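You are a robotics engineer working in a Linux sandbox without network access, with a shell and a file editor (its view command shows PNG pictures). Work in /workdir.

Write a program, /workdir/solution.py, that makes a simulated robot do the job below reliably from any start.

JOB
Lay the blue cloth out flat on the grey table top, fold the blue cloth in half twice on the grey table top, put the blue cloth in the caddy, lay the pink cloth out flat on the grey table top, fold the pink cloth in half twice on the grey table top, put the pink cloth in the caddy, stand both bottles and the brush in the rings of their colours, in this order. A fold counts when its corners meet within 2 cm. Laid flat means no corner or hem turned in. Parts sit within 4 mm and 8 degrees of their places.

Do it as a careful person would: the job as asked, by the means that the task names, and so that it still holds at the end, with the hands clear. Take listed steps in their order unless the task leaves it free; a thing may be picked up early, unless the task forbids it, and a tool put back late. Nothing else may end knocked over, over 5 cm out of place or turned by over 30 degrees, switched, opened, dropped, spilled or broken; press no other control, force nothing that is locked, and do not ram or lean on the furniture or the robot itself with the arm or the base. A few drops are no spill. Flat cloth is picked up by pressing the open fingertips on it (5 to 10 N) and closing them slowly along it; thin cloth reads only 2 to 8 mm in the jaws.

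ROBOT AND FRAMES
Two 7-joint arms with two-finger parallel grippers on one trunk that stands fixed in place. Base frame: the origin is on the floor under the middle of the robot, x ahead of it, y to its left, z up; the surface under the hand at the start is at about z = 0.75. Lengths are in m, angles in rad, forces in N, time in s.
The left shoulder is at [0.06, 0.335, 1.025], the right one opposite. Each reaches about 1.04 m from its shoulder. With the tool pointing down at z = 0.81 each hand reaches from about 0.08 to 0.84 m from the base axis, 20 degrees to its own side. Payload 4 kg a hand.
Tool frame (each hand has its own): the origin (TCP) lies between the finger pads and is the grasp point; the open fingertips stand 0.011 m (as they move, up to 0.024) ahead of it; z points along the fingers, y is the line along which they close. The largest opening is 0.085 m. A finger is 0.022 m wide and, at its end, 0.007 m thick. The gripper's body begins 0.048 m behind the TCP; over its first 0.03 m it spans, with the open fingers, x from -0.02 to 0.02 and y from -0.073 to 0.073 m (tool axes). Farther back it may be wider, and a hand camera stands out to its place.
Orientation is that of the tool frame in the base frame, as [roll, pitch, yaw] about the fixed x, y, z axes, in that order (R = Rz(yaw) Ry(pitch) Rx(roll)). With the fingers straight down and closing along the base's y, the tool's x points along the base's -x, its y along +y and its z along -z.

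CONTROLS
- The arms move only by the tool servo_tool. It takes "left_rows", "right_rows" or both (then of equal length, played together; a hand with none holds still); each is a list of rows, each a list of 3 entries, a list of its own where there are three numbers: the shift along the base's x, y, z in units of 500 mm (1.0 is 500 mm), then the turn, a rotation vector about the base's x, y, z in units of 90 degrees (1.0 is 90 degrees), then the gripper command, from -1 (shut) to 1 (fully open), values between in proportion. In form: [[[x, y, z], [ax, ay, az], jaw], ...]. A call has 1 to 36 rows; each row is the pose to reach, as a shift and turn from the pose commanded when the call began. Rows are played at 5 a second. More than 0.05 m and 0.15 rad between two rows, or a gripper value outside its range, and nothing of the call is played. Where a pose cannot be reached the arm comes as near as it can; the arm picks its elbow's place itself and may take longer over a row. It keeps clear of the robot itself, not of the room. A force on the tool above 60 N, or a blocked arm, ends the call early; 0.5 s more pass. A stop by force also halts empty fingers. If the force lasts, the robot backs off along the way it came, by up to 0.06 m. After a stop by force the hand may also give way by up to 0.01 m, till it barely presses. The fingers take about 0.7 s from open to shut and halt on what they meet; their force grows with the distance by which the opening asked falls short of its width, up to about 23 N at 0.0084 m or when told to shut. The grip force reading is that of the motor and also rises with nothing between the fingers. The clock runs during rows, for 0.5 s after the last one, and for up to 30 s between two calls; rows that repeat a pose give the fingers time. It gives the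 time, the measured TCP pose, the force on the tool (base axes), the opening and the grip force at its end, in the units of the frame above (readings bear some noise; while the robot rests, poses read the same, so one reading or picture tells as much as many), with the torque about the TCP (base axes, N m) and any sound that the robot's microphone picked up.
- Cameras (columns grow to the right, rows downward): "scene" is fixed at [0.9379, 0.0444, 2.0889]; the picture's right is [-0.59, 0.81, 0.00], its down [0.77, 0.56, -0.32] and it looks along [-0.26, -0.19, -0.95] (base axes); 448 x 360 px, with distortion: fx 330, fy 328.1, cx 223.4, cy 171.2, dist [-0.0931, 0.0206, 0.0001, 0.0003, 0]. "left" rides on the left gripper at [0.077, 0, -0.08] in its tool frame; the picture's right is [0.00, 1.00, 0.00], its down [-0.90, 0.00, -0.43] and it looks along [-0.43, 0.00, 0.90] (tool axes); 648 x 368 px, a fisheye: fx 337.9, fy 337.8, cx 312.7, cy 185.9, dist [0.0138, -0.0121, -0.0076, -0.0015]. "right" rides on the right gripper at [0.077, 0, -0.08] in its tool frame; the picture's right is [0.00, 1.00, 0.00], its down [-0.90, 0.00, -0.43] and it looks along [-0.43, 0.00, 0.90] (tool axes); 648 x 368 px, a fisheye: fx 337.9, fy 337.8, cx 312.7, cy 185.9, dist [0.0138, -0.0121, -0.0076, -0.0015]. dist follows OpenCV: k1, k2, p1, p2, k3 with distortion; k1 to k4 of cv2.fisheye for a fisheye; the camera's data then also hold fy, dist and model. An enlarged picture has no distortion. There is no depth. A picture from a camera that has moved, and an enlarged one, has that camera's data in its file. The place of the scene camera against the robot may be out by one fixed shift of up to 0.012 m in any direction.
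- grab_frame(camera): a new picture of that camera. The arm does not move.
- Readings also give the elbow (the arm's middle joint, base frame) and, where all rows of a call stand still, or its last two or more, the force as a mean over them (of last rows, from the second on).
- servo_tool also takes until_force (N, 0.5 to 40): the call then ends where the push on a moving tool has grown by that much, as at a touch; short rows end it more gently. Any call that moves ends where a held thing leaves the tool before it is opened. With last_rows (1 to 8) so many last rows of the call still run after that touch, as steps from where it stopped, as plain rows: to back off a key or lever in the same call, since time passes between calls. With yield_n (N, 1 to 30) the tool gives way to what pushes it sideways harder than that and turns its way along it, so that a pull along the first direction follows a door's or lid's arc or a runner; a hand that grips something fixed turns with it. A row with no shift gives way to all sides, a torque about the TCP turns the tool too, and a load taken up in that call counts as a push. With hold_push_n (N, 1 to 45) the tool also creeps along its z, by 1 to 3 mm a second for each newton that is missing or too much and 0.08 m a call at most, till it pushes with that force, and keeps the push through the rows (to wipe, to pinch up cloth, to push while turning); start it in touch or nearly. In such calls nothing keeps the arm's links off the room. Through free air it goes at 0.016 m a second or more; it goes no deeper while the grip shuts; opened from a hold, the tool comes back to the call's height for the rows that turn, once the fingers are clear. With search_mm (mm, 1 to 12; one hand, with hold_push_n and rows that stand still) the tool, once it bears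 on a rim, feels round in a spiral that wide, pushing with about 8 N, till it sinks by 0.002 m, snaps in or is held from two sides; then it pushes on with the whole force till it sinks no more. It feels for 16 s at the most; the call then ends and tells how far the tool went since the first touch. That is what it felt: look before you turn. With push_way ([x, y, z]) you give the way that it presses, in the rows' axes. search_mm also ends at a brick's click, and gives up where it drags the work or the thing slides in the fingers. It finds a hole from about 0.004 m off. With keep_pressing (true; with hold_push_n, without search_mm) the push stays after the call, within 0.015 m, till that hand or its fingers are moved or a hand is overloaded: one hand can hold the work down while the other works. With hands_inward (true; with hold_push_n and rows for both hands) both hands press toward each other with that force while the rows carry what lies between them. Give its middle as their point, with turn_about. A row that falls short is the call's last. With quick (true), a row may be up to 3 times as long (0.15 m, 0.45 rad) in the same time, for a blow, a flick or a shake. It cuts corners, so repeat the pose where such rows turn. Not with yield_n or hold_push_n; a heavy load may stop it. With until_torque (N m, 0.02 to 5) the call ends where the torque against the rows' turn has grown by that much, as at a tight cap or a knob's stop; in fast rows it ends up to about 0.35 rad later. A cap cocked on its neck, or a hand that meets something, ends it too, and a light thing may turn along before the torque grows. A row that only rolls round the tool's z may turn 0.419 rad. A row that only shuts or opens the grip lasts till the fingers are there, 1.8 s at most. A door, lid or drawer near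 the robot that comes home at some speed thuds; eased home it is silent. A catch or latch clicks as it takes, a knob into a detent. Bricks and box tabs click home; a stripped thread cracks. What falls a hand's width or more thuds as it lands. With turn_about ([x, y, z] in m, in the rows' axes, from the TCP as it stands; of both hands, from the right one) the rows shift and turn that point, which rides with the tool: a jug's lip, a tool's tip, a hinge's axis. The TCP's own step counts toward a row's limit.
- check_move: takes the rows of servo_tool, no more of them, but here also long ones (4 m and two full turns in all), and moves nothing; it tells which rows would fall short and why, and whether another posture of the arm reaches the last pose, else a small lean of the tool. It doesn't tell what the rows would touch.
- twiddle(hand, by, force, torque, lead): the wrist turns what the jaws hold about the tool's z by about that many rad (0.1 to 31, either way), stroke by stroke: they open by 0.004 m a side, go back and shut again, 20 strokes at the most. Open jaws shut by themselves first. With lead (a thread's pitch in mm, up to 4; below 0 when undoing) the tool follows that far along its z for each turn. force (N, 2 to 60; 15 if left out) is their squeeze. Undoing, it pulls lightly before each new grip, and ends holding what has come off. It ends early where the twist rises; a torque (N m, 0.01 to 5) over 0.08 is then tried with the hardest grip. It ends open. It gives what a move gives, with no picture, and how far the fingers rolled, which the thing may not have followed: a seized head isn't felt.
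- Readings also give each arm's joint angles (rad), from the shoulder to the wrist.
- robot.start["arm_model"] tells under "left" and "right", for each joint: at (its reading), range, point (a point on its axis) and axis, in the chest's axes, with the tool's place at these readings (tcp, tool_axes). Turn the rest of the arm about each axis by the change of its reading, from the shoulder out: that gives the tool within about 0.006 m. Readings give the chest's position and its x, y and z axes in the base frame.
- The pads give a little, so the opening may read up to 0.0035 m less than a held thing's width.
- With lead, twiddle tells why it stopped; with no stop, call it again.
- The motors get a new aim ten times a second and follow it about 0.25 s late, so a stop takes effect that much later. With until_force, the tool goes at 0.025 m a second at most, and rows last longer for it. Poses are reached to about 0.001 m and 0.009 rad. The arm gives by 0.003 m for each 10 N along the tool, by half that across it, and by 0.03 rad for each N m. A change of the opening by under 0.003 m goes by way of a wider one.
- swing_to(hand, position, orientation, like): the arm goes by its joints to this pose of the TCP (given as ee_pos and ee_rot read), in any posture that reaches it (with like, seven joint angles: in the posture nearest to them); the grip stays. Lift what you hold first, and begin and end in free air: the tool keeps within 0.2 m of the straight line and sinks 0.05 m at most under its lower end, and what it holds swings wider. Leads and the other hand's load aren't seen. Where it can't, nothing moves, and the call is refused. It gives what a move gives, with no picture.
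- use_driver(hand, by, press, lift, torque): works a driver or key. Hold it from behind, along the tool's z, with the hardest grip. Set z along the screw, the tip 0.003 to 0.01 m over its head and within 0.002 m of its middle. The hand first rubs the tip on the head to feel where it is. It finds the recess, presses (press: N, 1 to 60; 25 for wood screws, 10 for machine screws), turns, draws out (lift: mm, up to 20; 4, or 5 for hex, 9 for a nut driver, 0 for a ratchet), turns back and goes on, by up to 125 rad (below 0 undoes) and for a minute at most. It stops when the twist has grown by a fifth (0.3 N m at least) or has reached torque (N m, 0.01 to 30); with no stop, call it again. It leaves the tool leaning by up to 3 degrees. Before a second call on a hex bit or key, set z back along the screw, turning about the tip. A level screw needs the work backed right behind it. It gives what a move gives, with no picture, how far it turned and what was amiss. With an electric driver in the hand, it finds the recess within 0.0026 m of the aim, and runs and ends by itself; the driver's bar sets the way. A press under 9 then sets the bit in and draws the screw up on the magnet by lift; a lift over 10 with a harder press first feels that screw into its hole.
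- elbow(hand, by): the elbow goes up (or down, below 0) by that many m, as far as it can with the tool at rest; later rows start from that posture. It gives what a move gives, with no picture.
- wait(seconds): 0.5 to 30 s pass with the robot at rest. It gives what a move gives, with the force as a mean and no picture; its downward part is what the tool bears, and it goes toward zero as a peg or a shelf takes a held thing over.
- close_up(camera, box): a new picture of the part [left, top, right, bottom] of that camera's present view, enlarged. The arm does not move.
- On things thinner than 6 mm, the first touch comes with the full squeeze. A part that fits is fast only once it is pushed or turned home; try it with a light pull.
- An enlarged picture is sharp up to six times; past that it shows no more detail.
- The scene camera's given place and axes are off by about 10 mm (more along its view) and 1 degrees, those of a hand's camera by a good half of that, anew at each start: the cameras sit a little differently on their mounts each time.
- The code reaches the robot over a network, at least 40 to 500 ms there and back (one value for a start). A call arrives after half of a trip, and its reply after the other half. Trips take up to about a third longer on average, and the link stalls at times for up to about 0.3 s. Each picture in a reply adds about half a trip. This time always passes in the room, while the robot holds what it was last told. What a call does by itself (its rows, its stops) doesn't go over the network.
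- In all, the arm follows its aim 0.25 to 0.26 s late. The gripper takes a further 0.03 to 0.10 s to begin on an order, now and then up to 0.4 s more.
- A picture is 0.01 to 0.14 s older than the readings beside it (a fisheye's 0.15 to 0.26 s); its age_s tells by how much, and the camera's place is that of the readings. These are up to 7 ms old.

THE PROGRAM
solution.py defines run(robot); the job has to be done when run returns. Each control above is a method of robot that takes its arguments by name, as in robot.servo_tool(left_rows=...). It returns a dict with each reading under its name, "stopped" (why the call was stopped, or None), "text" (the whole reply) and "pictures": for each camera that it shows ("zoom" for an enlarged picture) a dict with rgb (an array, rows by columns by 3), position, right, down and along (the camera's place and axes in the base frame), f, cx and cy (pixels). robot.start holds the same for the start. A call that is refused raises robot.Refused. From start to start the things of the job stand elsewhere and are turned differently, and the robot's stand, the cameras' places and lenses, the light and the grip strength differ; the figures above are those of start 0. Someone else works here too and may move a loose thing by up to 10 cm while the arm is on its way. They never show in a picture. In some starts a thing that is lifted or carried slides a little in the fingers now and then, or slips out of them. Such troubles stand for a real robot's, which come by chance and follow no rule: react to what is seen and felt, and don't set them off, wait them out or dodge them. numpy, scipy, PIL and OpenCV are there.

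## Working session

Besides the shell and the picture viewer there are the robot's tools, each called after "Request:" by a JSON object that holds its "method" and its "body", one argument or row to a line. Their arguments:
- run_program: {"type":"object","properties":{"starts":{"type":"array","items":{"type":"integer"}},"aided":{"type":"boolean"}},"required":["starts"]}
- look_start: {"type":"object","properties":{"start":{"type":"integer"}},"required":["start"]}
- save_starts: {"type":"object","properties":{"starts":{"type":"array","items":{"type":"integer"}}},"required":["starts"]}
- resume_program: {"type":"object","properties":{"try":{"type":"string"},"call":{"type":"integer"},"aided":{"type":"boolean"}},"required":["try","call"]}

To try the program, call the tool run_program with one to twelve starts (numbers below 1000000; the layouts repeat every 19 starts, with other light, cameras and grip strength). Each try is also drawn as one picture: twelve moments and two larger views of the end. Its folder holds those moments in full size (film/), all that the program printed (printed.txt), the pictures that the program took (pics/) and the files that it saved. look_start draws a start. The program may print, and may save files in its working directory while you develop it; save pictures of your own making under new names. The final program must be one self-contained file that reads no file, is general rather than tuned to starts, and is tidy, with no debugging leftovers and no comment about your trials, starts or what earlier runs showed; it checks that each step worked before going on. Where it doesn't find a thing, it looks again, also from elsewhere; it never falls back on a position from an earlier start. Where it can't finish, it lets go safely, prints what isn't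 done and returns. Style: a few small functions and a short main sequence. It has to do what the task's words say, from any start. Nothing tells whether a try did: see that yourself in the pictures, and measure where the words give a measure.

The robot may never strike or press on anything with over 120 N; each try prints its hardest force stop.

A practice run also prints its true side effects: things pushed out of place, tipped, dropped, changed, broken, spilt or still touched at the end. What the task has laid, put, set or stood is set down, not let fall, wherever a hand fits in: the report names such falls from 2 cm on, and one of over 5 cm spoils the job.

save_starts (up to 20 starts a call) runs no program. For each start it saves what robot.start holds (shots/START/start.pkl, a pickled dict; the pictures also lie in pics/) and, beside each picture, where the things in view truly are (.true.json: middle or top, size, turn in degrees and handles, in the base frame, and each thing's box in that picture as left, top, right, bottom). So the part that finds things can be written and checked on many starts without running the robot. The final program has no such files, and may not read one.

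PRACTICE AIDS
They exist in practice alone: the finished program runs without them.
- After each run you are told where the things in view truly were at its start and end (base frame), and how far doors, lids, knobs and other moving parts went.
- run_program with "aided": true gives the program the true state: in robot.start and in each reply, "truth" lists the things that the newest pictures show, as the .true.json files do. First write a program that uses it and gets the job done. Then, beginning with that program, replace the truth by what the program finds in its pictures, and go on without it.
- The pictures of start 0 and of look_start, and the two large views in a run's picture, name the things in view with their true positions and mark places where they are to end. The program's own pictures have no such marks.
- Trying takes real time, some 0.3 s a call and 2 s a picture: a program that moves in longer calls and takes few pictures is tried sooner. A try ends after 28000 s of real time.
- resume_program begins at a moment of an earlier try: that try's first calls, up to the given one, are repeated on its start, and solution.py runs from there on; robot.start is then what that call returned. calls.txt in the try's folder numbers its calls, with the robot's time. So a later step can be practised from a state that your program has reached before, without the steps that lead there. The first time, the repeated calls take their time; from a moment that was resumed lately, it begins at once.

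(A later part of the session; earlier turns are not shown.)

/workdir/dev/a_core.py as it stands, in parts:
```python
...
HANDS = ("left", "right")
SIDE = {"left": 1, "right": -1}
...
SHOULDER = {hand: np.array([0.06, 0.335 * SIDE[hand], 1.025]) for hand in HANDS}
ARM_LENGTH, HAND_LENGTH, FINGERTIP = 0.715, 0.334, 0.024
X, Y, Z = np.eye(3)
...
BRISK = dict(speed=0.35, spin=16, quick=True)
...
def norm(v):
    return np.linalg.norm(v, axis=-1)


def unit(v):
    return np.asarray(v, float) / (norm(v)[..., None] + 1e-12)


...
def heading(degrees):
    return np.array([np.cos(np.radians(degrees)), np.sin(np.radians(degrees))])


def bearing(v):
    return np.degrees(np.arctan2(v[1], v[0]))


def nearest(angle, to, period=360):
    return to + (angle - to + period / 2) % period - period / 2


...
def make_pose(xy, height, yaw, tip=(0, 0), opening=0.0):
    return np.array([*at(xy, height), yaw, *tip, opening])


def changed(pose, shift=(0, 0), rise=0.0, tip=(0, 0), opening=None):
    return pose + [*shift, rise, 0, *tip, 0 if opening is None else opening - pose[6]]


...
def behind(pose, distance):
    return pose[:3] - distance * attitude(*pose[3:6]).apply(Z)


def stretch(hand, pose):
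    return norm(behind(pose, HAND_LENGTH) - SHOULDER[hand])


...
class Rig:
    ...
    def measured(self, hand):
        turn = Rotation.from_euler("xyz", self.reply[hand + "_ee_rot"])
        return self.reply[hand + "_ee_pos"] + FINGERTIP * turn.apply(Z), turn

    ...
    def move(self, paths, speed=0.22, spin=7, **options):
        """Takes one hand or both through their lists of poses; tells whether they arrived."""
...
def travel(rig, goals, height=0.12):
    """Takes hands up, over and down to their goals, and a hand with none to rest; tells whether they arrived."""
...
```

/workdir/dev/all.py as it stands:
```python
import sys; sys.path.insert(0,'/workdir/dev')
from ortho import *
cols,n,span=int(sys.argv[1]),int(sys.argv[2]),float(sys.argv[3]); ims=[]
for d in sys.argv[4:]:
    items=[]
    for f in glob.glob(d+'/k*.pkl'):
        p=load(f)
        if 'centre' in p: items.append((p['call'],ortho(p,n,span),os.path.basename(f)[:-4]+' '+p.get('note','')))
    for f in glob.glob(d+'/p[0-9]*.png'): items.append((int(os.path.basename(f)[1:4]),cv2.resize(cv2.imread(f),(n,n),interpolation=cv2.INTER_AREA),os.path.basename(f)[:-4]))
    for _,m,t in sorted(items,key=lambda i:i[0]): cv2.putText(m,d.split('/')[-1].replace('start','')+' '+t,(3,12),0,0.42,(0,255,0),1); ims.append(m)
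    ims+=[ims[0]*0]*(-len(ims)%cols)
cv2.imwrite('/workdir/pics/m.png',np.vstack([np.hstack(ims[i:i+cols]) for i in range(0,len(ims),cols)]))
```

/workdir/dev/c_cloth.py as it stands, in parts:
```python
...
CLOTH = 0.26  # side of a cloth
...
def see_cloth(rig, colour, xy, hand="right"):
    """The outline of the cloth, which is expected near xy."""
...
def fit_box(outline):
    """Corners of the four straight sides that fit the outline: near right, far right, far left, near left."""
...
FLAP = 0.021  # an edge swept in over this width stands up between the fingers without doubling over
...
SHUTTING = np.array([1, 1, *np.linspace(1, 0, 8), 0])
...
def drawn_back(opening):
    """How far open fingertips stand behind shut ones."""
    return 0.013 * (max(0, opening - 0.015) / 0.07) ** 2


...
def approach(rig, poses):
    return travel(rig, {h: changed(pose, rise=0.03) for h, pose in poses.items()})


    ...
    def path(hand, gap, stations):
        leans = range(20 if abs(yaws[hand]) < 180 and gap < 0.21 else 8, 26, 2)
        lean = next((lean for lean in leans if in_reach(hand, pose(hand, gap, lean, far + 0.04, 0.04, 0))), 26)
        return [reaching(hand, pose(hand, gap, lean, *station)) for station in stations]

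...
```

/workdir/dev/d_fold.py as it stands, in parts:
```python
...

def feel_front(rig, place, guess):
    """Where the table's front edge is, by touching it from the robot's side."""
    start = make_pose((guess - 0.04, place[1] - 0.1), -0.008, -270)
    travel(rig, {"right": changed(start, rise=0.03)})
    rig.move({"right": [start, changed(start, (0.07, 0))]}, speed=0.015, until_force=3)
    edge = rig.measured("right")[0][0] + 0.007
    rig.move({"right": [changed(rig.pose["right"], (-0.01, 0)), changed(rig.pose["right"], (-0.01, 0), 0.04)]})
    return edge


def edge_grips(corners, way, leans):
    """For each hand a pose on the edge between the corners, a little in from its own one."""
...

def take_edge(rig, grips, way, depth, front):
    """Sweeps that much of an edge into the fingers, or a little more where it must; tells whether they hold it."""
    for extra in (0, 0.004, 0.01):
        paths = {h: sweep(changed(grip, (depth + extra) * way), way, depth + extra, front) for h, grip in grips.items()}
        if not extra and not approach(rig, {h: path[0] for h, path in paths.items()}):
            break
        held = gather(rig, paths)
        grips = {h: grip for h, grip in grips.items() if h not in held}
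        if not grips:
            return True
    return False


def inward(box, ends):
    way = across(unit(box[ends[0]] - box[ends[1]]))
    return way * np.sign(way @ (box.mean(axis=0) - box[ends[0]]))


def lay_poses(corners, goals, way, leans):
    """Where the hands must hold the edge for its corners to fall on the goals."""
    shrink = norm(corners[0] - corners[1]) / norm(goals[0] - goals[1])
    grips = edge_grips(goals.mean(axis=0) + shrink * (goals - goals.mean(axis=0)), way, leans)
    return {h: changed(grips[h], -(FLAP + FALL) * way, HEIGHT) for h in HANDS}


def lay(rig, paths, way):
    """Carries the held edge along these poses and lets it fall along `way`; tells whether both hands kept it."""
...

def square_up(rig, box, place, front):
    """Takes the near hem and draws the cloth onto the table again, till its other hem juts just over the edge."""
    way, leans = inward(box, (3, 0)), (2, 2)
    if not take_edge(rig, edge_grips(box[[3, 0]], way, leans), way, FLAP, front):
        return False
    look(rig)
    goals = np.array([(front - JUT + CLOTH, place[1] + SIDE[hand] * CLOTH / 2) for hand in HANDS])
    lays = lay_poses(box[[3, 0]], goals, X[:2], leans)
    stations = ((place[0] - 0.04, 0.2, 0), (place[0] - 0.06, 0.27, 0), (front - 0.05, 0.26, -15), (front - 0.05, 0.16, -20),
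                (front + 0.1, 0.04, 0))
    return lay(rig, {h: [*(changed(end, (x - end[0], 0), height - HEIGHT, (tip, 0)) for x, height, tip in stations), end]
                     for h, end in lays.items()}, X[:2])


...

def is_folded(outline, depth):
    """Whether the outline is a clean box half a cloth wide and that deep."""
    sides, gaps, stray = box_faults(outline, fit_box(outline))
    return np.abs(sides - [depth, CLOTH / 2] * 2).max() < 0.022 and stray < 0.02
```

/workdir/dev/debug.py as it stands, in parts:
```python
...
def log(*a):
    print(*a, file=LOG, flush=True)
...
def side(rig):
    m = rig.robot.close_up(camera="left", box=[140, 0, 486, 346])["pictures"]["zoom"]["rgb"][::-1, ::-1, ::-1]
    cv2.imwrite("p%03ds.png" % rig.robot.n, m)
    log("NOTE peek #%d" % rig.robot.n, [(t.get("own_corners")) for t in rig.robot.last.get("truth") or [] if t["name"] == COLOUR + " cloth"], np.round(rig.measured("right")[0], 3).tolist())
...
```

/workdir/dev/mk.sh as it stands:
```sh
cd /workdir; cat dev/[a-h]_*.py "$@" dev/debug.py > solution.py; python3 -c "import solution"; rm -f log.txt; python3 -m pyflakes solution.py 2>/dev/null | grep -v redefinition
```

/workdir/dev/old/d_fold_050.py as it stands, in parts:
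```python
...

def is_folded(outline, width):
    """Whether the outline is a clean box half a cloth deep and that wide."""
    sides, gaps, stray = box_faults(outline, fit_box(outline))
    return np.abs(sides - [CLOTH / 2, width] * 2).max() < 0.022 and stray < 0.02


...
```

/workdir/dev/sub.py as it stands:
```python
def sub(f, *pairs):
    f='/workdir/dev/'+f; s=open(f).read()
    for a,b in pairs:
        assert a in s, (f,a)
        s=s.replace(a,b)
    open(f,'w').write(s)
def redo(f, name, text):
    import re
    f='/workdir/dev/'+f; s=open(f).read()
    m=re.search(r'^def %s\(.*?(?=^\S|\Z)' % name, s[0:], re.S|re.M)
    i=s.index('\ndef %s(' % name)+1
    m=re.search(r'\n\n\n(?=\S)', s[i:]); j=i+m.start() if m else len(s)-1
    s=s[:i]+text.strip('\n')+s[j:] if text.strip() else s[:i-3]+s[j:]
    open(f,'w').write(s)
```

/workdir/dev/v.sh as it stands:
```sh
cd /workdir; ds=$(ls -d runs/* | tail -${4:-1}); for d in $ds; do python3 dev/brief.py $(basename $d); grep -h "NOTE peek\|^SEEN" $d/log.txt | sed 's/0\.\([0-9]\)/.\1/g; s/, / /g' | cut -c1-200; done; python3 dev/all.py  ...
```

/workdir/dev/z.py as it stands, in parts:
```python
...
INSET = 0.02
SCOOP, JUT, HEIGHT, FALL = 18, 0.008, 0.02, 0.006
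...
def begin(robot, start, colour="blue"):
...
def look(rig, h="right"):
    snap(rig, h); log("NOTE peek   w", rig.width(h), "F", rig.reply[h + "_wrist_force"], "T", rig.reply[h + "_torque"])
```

View /workdir/pics/m.png

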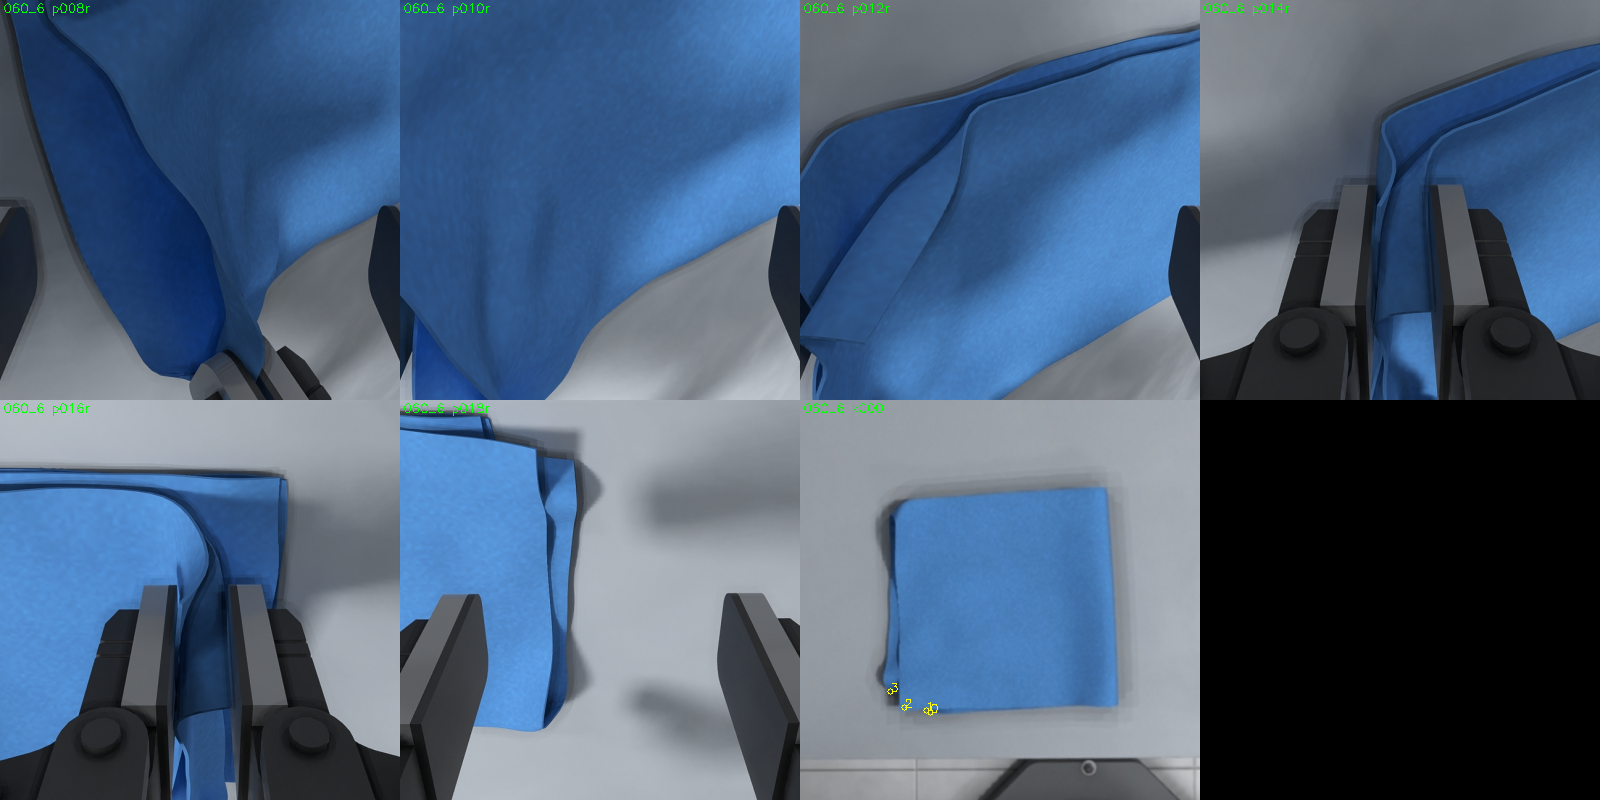

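```bash
cd /workdir; python3 - <<'E'
import sys; sys.path.insert(0,'/workdir/dev')
from sub import *
redo('d_fold.py','feel_front','''
def feel_front(rig):
    """Where the table's front edge is, by touching it from the robot's side."""
    start = make_pose((0.21, 0), -0.006, -270)
    travel(rig, {"right": changed(start, rise=0.03)})
    rig.move({"right": [start, changed(start, (0.3, 0))]}, until_force=4)
    log("NOTE front", rig.measured("right")[0][0], rig.reply["right_wrist_force"])
    rig.move({"right": [rig.pose["right"]] * 3}, hold_push_n=4, push_way=X.tolist())
    log("NOTE front", rig.measured("right")[0][0], rig.reply["right_wrist_force"])
    edge = rig.measured("right")[0][0] + FINGER
    rig.move({"right": [changed(rig.pose["right"], (-0.01, 0)), changed(rig.pose["right"], (-0.01, 0), 0.04)]})
    return edge
''')
redo('d_fold.py','sweep','''
def sweep(hand, clamp, way, depth, front):
    """Poses in which the inner finger stays on the cloth while the outer one turns its edge up.

    At the table's edge the outer finger begins below the top, and so gets under a hem that lies flat."""
    def pose(opening, tilt):
        plain = changed(clamp, -opening / 2 * heading(tilt)[0] * way, -opening / 2 * heading(tilt)[1], tilt * way, opening)
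        poses = (changed(plain, rise=0.011 * heading(lean)[1], tip=(0, lean * SIDE[hand])) for lean in range(45))
        return next(pose for pose in poses if stretch(hand, pose) > FOLDED_ARM)

    if front is None:
        return [pose(opening, 0) for opening in (depth + 0.012) * SHUTTING]
    ledge = np.clip(clamp[0] - front, 0.012, depth)
    return [*(pose(opening, SCOOP) for opening in ledge + 0.002 + (depth + 0.012 - ledge) * SHUTTING[:-1]),
            *map(pose, np.linspace(ledge + 0.001, ledge - 0.002, 4), np.linspace(SCOOP, 0, 5)[1:]),
            pose(0.005, 0), pose(0, 0), pose(0, 0)]
''')
sub('d_fold.py',("sweep(changed(grip","sweep(h, changed(grip"),("def take_edge(rig, grips, way, depth, front):","def take_edge(rig, grips, way, depth, front=None):"))
sub('a_core.py',("ARM_LENGTH, HAND_LENGTH, FINGERTIP = 0.715, 0.334, 0.024","ARM_LENGTH, FOLDED_ARM, HAND_LENGTH, FINGERTIP, FINGER = 0.715, 0.245, 0.334, 0.024, 0.007"))
redo('d_fold.py','square_up','''
def slide_to_edge(rig, box, goals):
    """Presses on the near corners and slides them to the goals; gives the box as it then lies."""
    starts, ends = ({h: changed(grip, 0.025 * way, 0.002) for h, grip in edge_grips(corners, way, (0, 0)).items()}
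                    for corners, way in ((box[[3, 0]], inward(box, (3, 0))), (spanning(goals, box[[3, 0]]), X[:2])))
    if approach(rig, starts):
        rig.move({h: [starts[h]] for h in HANDS}, speed=0.05)
        rig.move({h: [starts[h], ends[h]] for h in HANDS}, speed=0.05, hold_push_n=4)
        rig.move({h: [changed(ends[h], rise=0.03)] for h in HANDS}, speed=0.1)


def spanning(goals, corners):
    """The two goals, drawn together or apart till the corners span them."""
    return goals.mean(axis=0) + (goals - goals.mean(axis=0)) * norm(corners[0] - corners[1]) / norm(goals[0] - goals[1])


def square_up(rig, box, goals, front):
    """Takes the near hem and draws the cloth onto the table again, till the other hem's corners are on the goals."""
    way, leans = inward(box, (3, 0)), (2, 2)
    if not take_edge(rig, edge_grips(box[[3, 0]], way, leans), way, FLAP, front):
        return False
    look(rig, "left"); look(rig)
    lays = lay_poses(box[[3, 0]], goals + [CLOTH, 0], X[:2], leans)
    stations = ((front + 0.1, 0.15, 0), (front + 0.12, 0.27, 0), (front - 0.05, 0.26, -20), (front - 0.05, 0.16, -20),
                (front + 0.1, 0.04, 0))
    return lay(rig, {h: [*(changed(end, (x - end[0], 0), height - HEIGHT, (tip, 0)) for x, height, tip in stations), end]
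                     for h, end in lays.items()}, X[:2])
''')
redo('d_fold.py','lay_poses','''
def lay_poses(corners, goals, way, leans):
    """Where the hands must hold the edge for its corners to fall on the goals."""
    grips = edge_grips(spanning(goals, corners), way, leans)
    return {h: changed(grips[h], -(FLAP + FALL) * way, HEIGHT) for h in HANDS}
''')
redo('d_fold.py','fold','''
def fold_over(rig, corners, goals, way, leans):
    """Carries the held corners in an arc and lets them fall on the goals."""
    arc = ((0.2, 0.04), (0.5, 0.06), (0.8, 0.03), (1, 0))
    lays = lay_poses(corners, goals, way, leans)
    return lay(rig, {h: [changed(rig.pose[h] + share * (lays[h] - rig.pose[h]), rise=rise) for share, rise in arc]
                     for h in HANDS}, way)


def first_fold(rig, box, front):
    """Lays the near hem, which juts over the table's edge, on the far one."""
    way = inward(box, (3, 0))
    if not take_edge(rig, edge_grips(box[[3, 0]], way, (2, 2)), way, FLAP, front):
        return False
    look(rig, "left"); look(rig)
    return fold_over(rig, box[[3, 0]], box[[2, 1]], -inward(box, (2, 1)), (2, 2))


def second_fold(rig, box):
    """Lays the left end on the right one.

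    The right hand lifts the end at its fold; the left one slips a finger under it and slides it to the corners."""
    way, along = inward(box, (2, 3)), unit(box[3] - box[2])

    def under(inset, depth, opening=0.07, rise=0.0):
        slope, tip = heading(35), 35 * way + np.interp(inset, (INSET, 0.075), (0, 8)) * along
        pose = make_pose(box[2] + inset * along + (depth + opening / 2 * slope[0]) * way,
                         0.002 + (FINGER + opening / 2) * slope[1] + rise, nearest(bearing(along), 180), tip, opening)
        return np.r_[behind(pose, -drawn_back(opening)), pose[3:]]

    if not take_edge(rig, {"right": edge_grips(box[[2, 3]], way, (0, 14))["right"]}, way, FLAP):
        return False
    low = rig.pose["right"]
    high = changed(low, 0.008 * way, 0.015, -6 * along)
    rig.move({"right": [high], "left": [under(0.07, -0.02, rise=0.06)]}, **BRISK)
    rig.move({"left": [under(0.07, -0.006), under(0.07, 0.026)]}, speed=0.07); look(rig, "left")
    rig.move({"left": [under(INSET, FLAP), *(under(INSET, FLAP, 0.07 * share) for share in SHUTTING[2:])],
              "right": [changed(low, tip=-8 * along)] * (len(SHUTTING) - 1)}, speed=0.04)
    look(rig, "left")
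    return fold_over(rig, box[[2, 3]], box[[1, 0]], -inward(box, (1, 0)), (0, 22))
''')
sub('d_fold.py',("def is_folded(outline, depth)","def is_folded(outline, width)"),("half a cloth wide and that deep","half a cloth deep and that wide"),("[depth, CLOTH / 2] * 2","[CLOTH / 2, width] * 2"))
E
sed -i 's/^SCOOP, JUT.*/SCOOP, JUT, HEIGHT, FALL = 15, 0.008, 0.02, 0.008/' dev/z.py
cat > dev/x.py <<'E'
def run(robot):
    rig, caddy, place, colour = begin(robot, 6)
    box = np.array([[0.4414, -0.0893], [0.7041, -0.0759], [0.6899, 0.1826], [0.4292, 0.1728]])
    front = feel_front(rig); log("NOTE front", front); front = 0.4
    goals = np.array([(front - JUT, place[1] + SIDE[hand] * CLOTH / 2) for hand in HANDS])
    spot = np.array([front + 0.12, place[1]])
    slide_to_edge(rig, box, goals)
    square_up(rig, fit_box(see_cloth(rig, colour, spot)), goals, front)
    first_fold(rig, fit_box(see_cloth(rig, colour, spot)), front)
    second_fold(rig, fit_box(see_cloth(rig, colour, spot + [0.065, 0])))
    see_cloth(rig, colour, spot + [0.065, -0.065])
    for f, y in ((0.25, 0.135), (0.3, 0.085), (0.3, 0.0), (0.35, 0.085)):
        rig.between = y
        grips = edge_grips(np.array([(f - JUT, y + SIDE[hand] * CLOTH / 2) for hand in HANDS]), X[:2], (2, 2))
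        paths = {h: sweep(h, changed(g, (FLAP, 0)), X[:2], FLAP, f) for h, g in grips.items()}
        travel(rig, {}); approach(rig, {h: p[0] for h, p in paths.items()}); rig.move({h: p[:1] for h, p in paths.items()}, speed=0.1); rig.move({h: p[-1:] for h, p in paths.items()}, speed=0.1)
E
sh dev/mk.sh dev/z.py dev/x.py
```

```text
(no output)
```

Request:
{"method": "resume_program", "body": {
  "try": "050_start6",
  "call": 90,
  "aided": true
}}

```text
start 6: the program ran to its end; ended at 324 s after 71 calls; force stops 0; side effects: none; picture: runs/061_start6/film.png
truly, at the start (base frame, m): blue cloth middle [0.502, 0.325, 0.768], its own corners [[0.487, 0.328, 0.75], [0.522, 0.232, 0.751], [0.475, 0.324, 0.786], [0.547, 0.396, 0.751]], 26% lying open; grey table top top [0.8, 0.0, 0.75], turned 90.0 degrees; caddy top [0.622, -0.265, 0.754], turned -90.0 degrees; pink cloth middle [0.726, 0.273, 0.767], its own corners [[0.648, 0.304, 0.751], [0.676, 0.23, 0.751], [0.846, 0.251, 0.751], [0.802, 0.329, 0.754]], 27% lying open; spray bottle middle [0.45, -0.465, 0.81], turned -89.0 degrees; polish bottle middle [0.63, -0.496, 0.795], turned 54.0 degrees; dusting brush middle [0.521, -0.492, 0.798], turned -50.0 degrees; panel caddy middle [0.622, -0.288, 0.77], turned -90.0 degrees
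truly, at the end (base frame, m): blue cloth middle [0.581, -0.037, 0.757], its own corners [[0.613, -0.111, 0.751], [0.636, -0.089, 0.772], [0.648, -0.083, 0.752], [0.586, -0.081, 0.753]], 24% lying open; grey table top top [0.8, 0.0, 0.75], turned 90.0 degrees; caddy top [0.622, -0.265, 0.754], turned -90.0 degrees; pink cloth middle [0.731, 0.456, 0.766], its own corners [[0.675, 0.405, 0.754], [0.749, 0.386, 0.751], [0.807, 0.444, 0.751], [0.774, 0.505, 0.751]], 22% lying open; spray bottle middle [0.45, -0.465, 0.81], turned -89.0 degrees; polish bottle middle [0.63, -0.496, 0.795], turned 54.0 degrees; dusting brush middle [0.521, -0.492, 0.798], turned -50.0 degrees; panel caddy middle [0.622, -0.288, 0.77], turned -90.0 degrees
```

```bash
cd /workdir; rm pics/m.png; sh dev/v.sh 6 266 0.32 | grep -v "peek   w"; grep "   #" $(ls -d runs/* | tail -1)/log.txt | grep " run " | cut -c1-150
```

```text
061_start6 (front 0.38908594878441544 [-0.7, -0.5, 0.3]) (front 0.39230991049876257 [-0.6, -0.3, 3.7]) (front 0.3993099104987626) 
  blue t=199 #11:100{97 z13} w1.9,1.5 1#25:94{94 z5} w1.6,2.0 2#38:47 w2.0 3#54:25{F2 62/62} !#58 run l m51  !#58 run r m25  Sr
SEEN k000 #11 t=199 blue cover 1.00 [[263 260 259 263] [4 6 5 4] 6] [[.648 .162 .763] [.397 .167 .751] [.39 -.098 .748] [.647 -.1 .751]] .97 .763
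NOTE peek #15 [[[.648 .162 .763] [.419 .163 .781] [.412 -.097 .779] [.647 -.1 .751]]] [.419 .148 .768]
NOTE peek #16 [[[.648 .162 .763] [.419 .163 .781] [.412 -.097 .779] [.647 -.1 .751]]] [.412 -.075 .767]
NOTE peek #19 [[[.399 .169 .73] [.623 .163 .784] [.622 -.098 .782] [.382 -.094 .737]]] [.622 -.075 .77]
NOTE peek #21 [[[.398 .169 .73] [.638 .166 .752] [.638 -.099 .754] [.384 -.094 .735]]] [.673 -.076 .801]
SEEN k001 #25 t=228 blue cover .94 [[237 264 244 262] [3 1 1 4] 8] [[.398 .169 .73] [.638 .166 .752] [.638 -.099 .754] [.384 -.094 .735]] .94 .755
NOTE peek #29 [[[.411 .166 .751] [.629 .171 .752] [.638 -.094 .754] [.407 -.096 .768]]] [.415 .147 .77]
NOTE peek #30 [[[.411 .166 .751] [.629 .171 .752] [.638 -.094 .754] [.407 -.096 .768]]] [.421 -.073 .768]
NOTE peek #32 [[[.597 .165 .755] [.627 .17 .752] [.648 -.094 .754] [.591 -.096 .767]]] [.607 -.075 .769]
NOTE peek #34 [[[.599 .166 .754] [.627 .17 .751] [.648 -.094 .754] [.591 -.088 .766]]] [.658 -.075 .8]
SEEN k002 #38 t=250 blue cover .47 [[120 263 117 270] [3 0 1 2] 3] [[.599 .166 .754] [.627 .17 .751] [.648 -.094 .754] [.591 -.088 .766]] .46 .772
NOTE peek #44 [[[.582 .165 .775] [.595 .171 .753] [.644 -.088 .754] [.587 -.081 .766]]] [.556 .11 .77]
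NOTE peek #46 [[[.588 .163 .782] [.616 .148 .758] [.647 -.082 .754] [.589 -.075 .765]]] [.604 .147 .757]
NOTE peek #48 [[[.606 -.067 .798] [.632 -.063 .769] [.647 -.083 .752] [.588 -.079 .763]]] [.545 -.073 .775]
NOTE peek #50 [[[.613 -.111 .751] [.636 -.089 .772] [.648 -.083 .752] [.586 -.081 .753]]] [.55 -.123 .804]
SEEN k003 #54 t=278 blue cover .25 [[125 146 123 134] [2 15 2 3] 13] [[.613 -.111 .751] [.636 -.089 .772] [.648 -.083 .752] [.586 -.081 .753]] .24 .773
   #57 t=287 w176 run left 0.246 0.245 0.751 270 15 24 0.035 miss 9 w 0.035 F [-0.1, 0.3, 1.4] q 1.5 0.7 0.5 2.5 0.5 0.3 -3.1 elb 0.07  
   #57 t=287 w176 run right 0.246 0.025 0.746 -270 15 2 0.035 miss 1 w 0.0353 F [0.0, 0.9, -0.3] q 1.7 0.7 0.6 2.2 -0.5 0.3 -2.3 elb -0.06  
   #58 t=288 w177 run left 0.263 0.245 0.752 270 0 6 0.000 miss 51 w 0.0258 F [-0.7, -0.1, 0.6] q 1.5 0.7 0.5 2.5 0.5 0.3 -3.1 elb 0.07 NOTOK 
   #58 t=288 w177 run right 0.263 0.025 0.750 -270 0 2 0.000 miss 25 w 0.0264 F [0.0, 0.2, 0.8] q 1.6 0.7 0.5 2.1 -0.5 0.3 -2.3 elb -0.06 NOTOK 
   #61 t=298 w183 run left 0.296 0.195 0.748 270 15 9 0.035 miss 3 w 0.0348 F [-0.2, 0.3, 0.0] q 1.3 0.6 0.5 2.5 0.5 0.0 -2.9 elb 0.10  
   #61 t=298 w183 run right 0.296 -0.025 0.746 -270 15 2 0.035 miss 1 w 0.0351 F [-0.7, 0.2, 0.1] q 1.4 0.6 0.5 2.3 -0.4 0.1 -2.2 elb -0.08  
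   #62 t=300 w184 run left 0.313 0.195 0.750 270 0 -2 0.000 miss 2 w 0.0 F [-0.5, -0.3, 0.3] q 0.3 0.5 -0.2 2.4 0.4 0.2 -2.4 elb 0.28  
   #62 t=300 w184 run right 0.313 -0.025 0.750 -270 0 2 0.000 miss 2 w 0.0 F [0.1, 0.1, 0.4] q 1.1 0.6 0.3 2.1 -0.4 0.5 -2.0 elb -0.11  
   #66 t=313 w192 run left 0.296 0.110 0.746 270 15 -2 0.035 miss 1 w 0.0354 F [-0.7, -0.1, -0.1] q 1.2 0.6 0.4 2.5 0.4 -0.1 -2.9 elb 0.11  
   #66 t=313 w192 run right 0.296 -0.110 0.746 -270 15 2 0.035 miss 1 w 0.035 F [-0.2, -0.2, 0.1] q 1.0 0.6 0.1 2.5 -1.1 -0.2 -1.4 elb -0.14  
   #67 t=314 w193 run left 0.313 0.110 0.750 270 0 -2 0.000 miss 1 w 0.0001 F [-0.2, -0.1, 0.2] q 0.5 0.6 -0.2 2.2 0.3 0.3 -2.6 elb 0.22  
   #67 t=314 w193 run right 0.313 -0.110 0.750 -270 0 2 0.000 miss 1 w 0.0003 F [-0.5, -0.5, 0.5] q 1.1 0.6 0.6 2.3 -0.9 0.5 -1.4 elb -0.11  
   #70 t=323 w198 run left 0.346 0.195 0.746 270 15 0 0.035 miss 1 w 0.0355 F [0.5, 0.3, -0.8] q 0.8 0.6 0.3 2.5 -0.0 -0.2 -2.1 elb 0.17  
   #70 t=323 w198 run right 0.346 -0.025 0.746 -270 15 2 0.035 miss 2 w 0.0351 F [0.1, -0.2, -0.3] q 1.4 0.7 0.5 2.2 -0.7 0.2 -1.8 elb -0.07  
   #71 t=324 w199 run left 0.363 0.195 0.750 270 0 -2 0.000 miss 1 w 0.0003 F [0.2, 0.5, -1.8] q 0.3 0.6 -0.1 2.2 0.1 0.3 -2.0 elb 0.26  
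   #71 t=324 w199 run right 0.363 -0.025 0.750 -270 0 2 0.000 miss 1 w 0.0 F [-0.1, 0.0, -0.6] q 1.1 0.7 0.5 1.9 -0.6 0.6 -1.8 elb -0.08  
```

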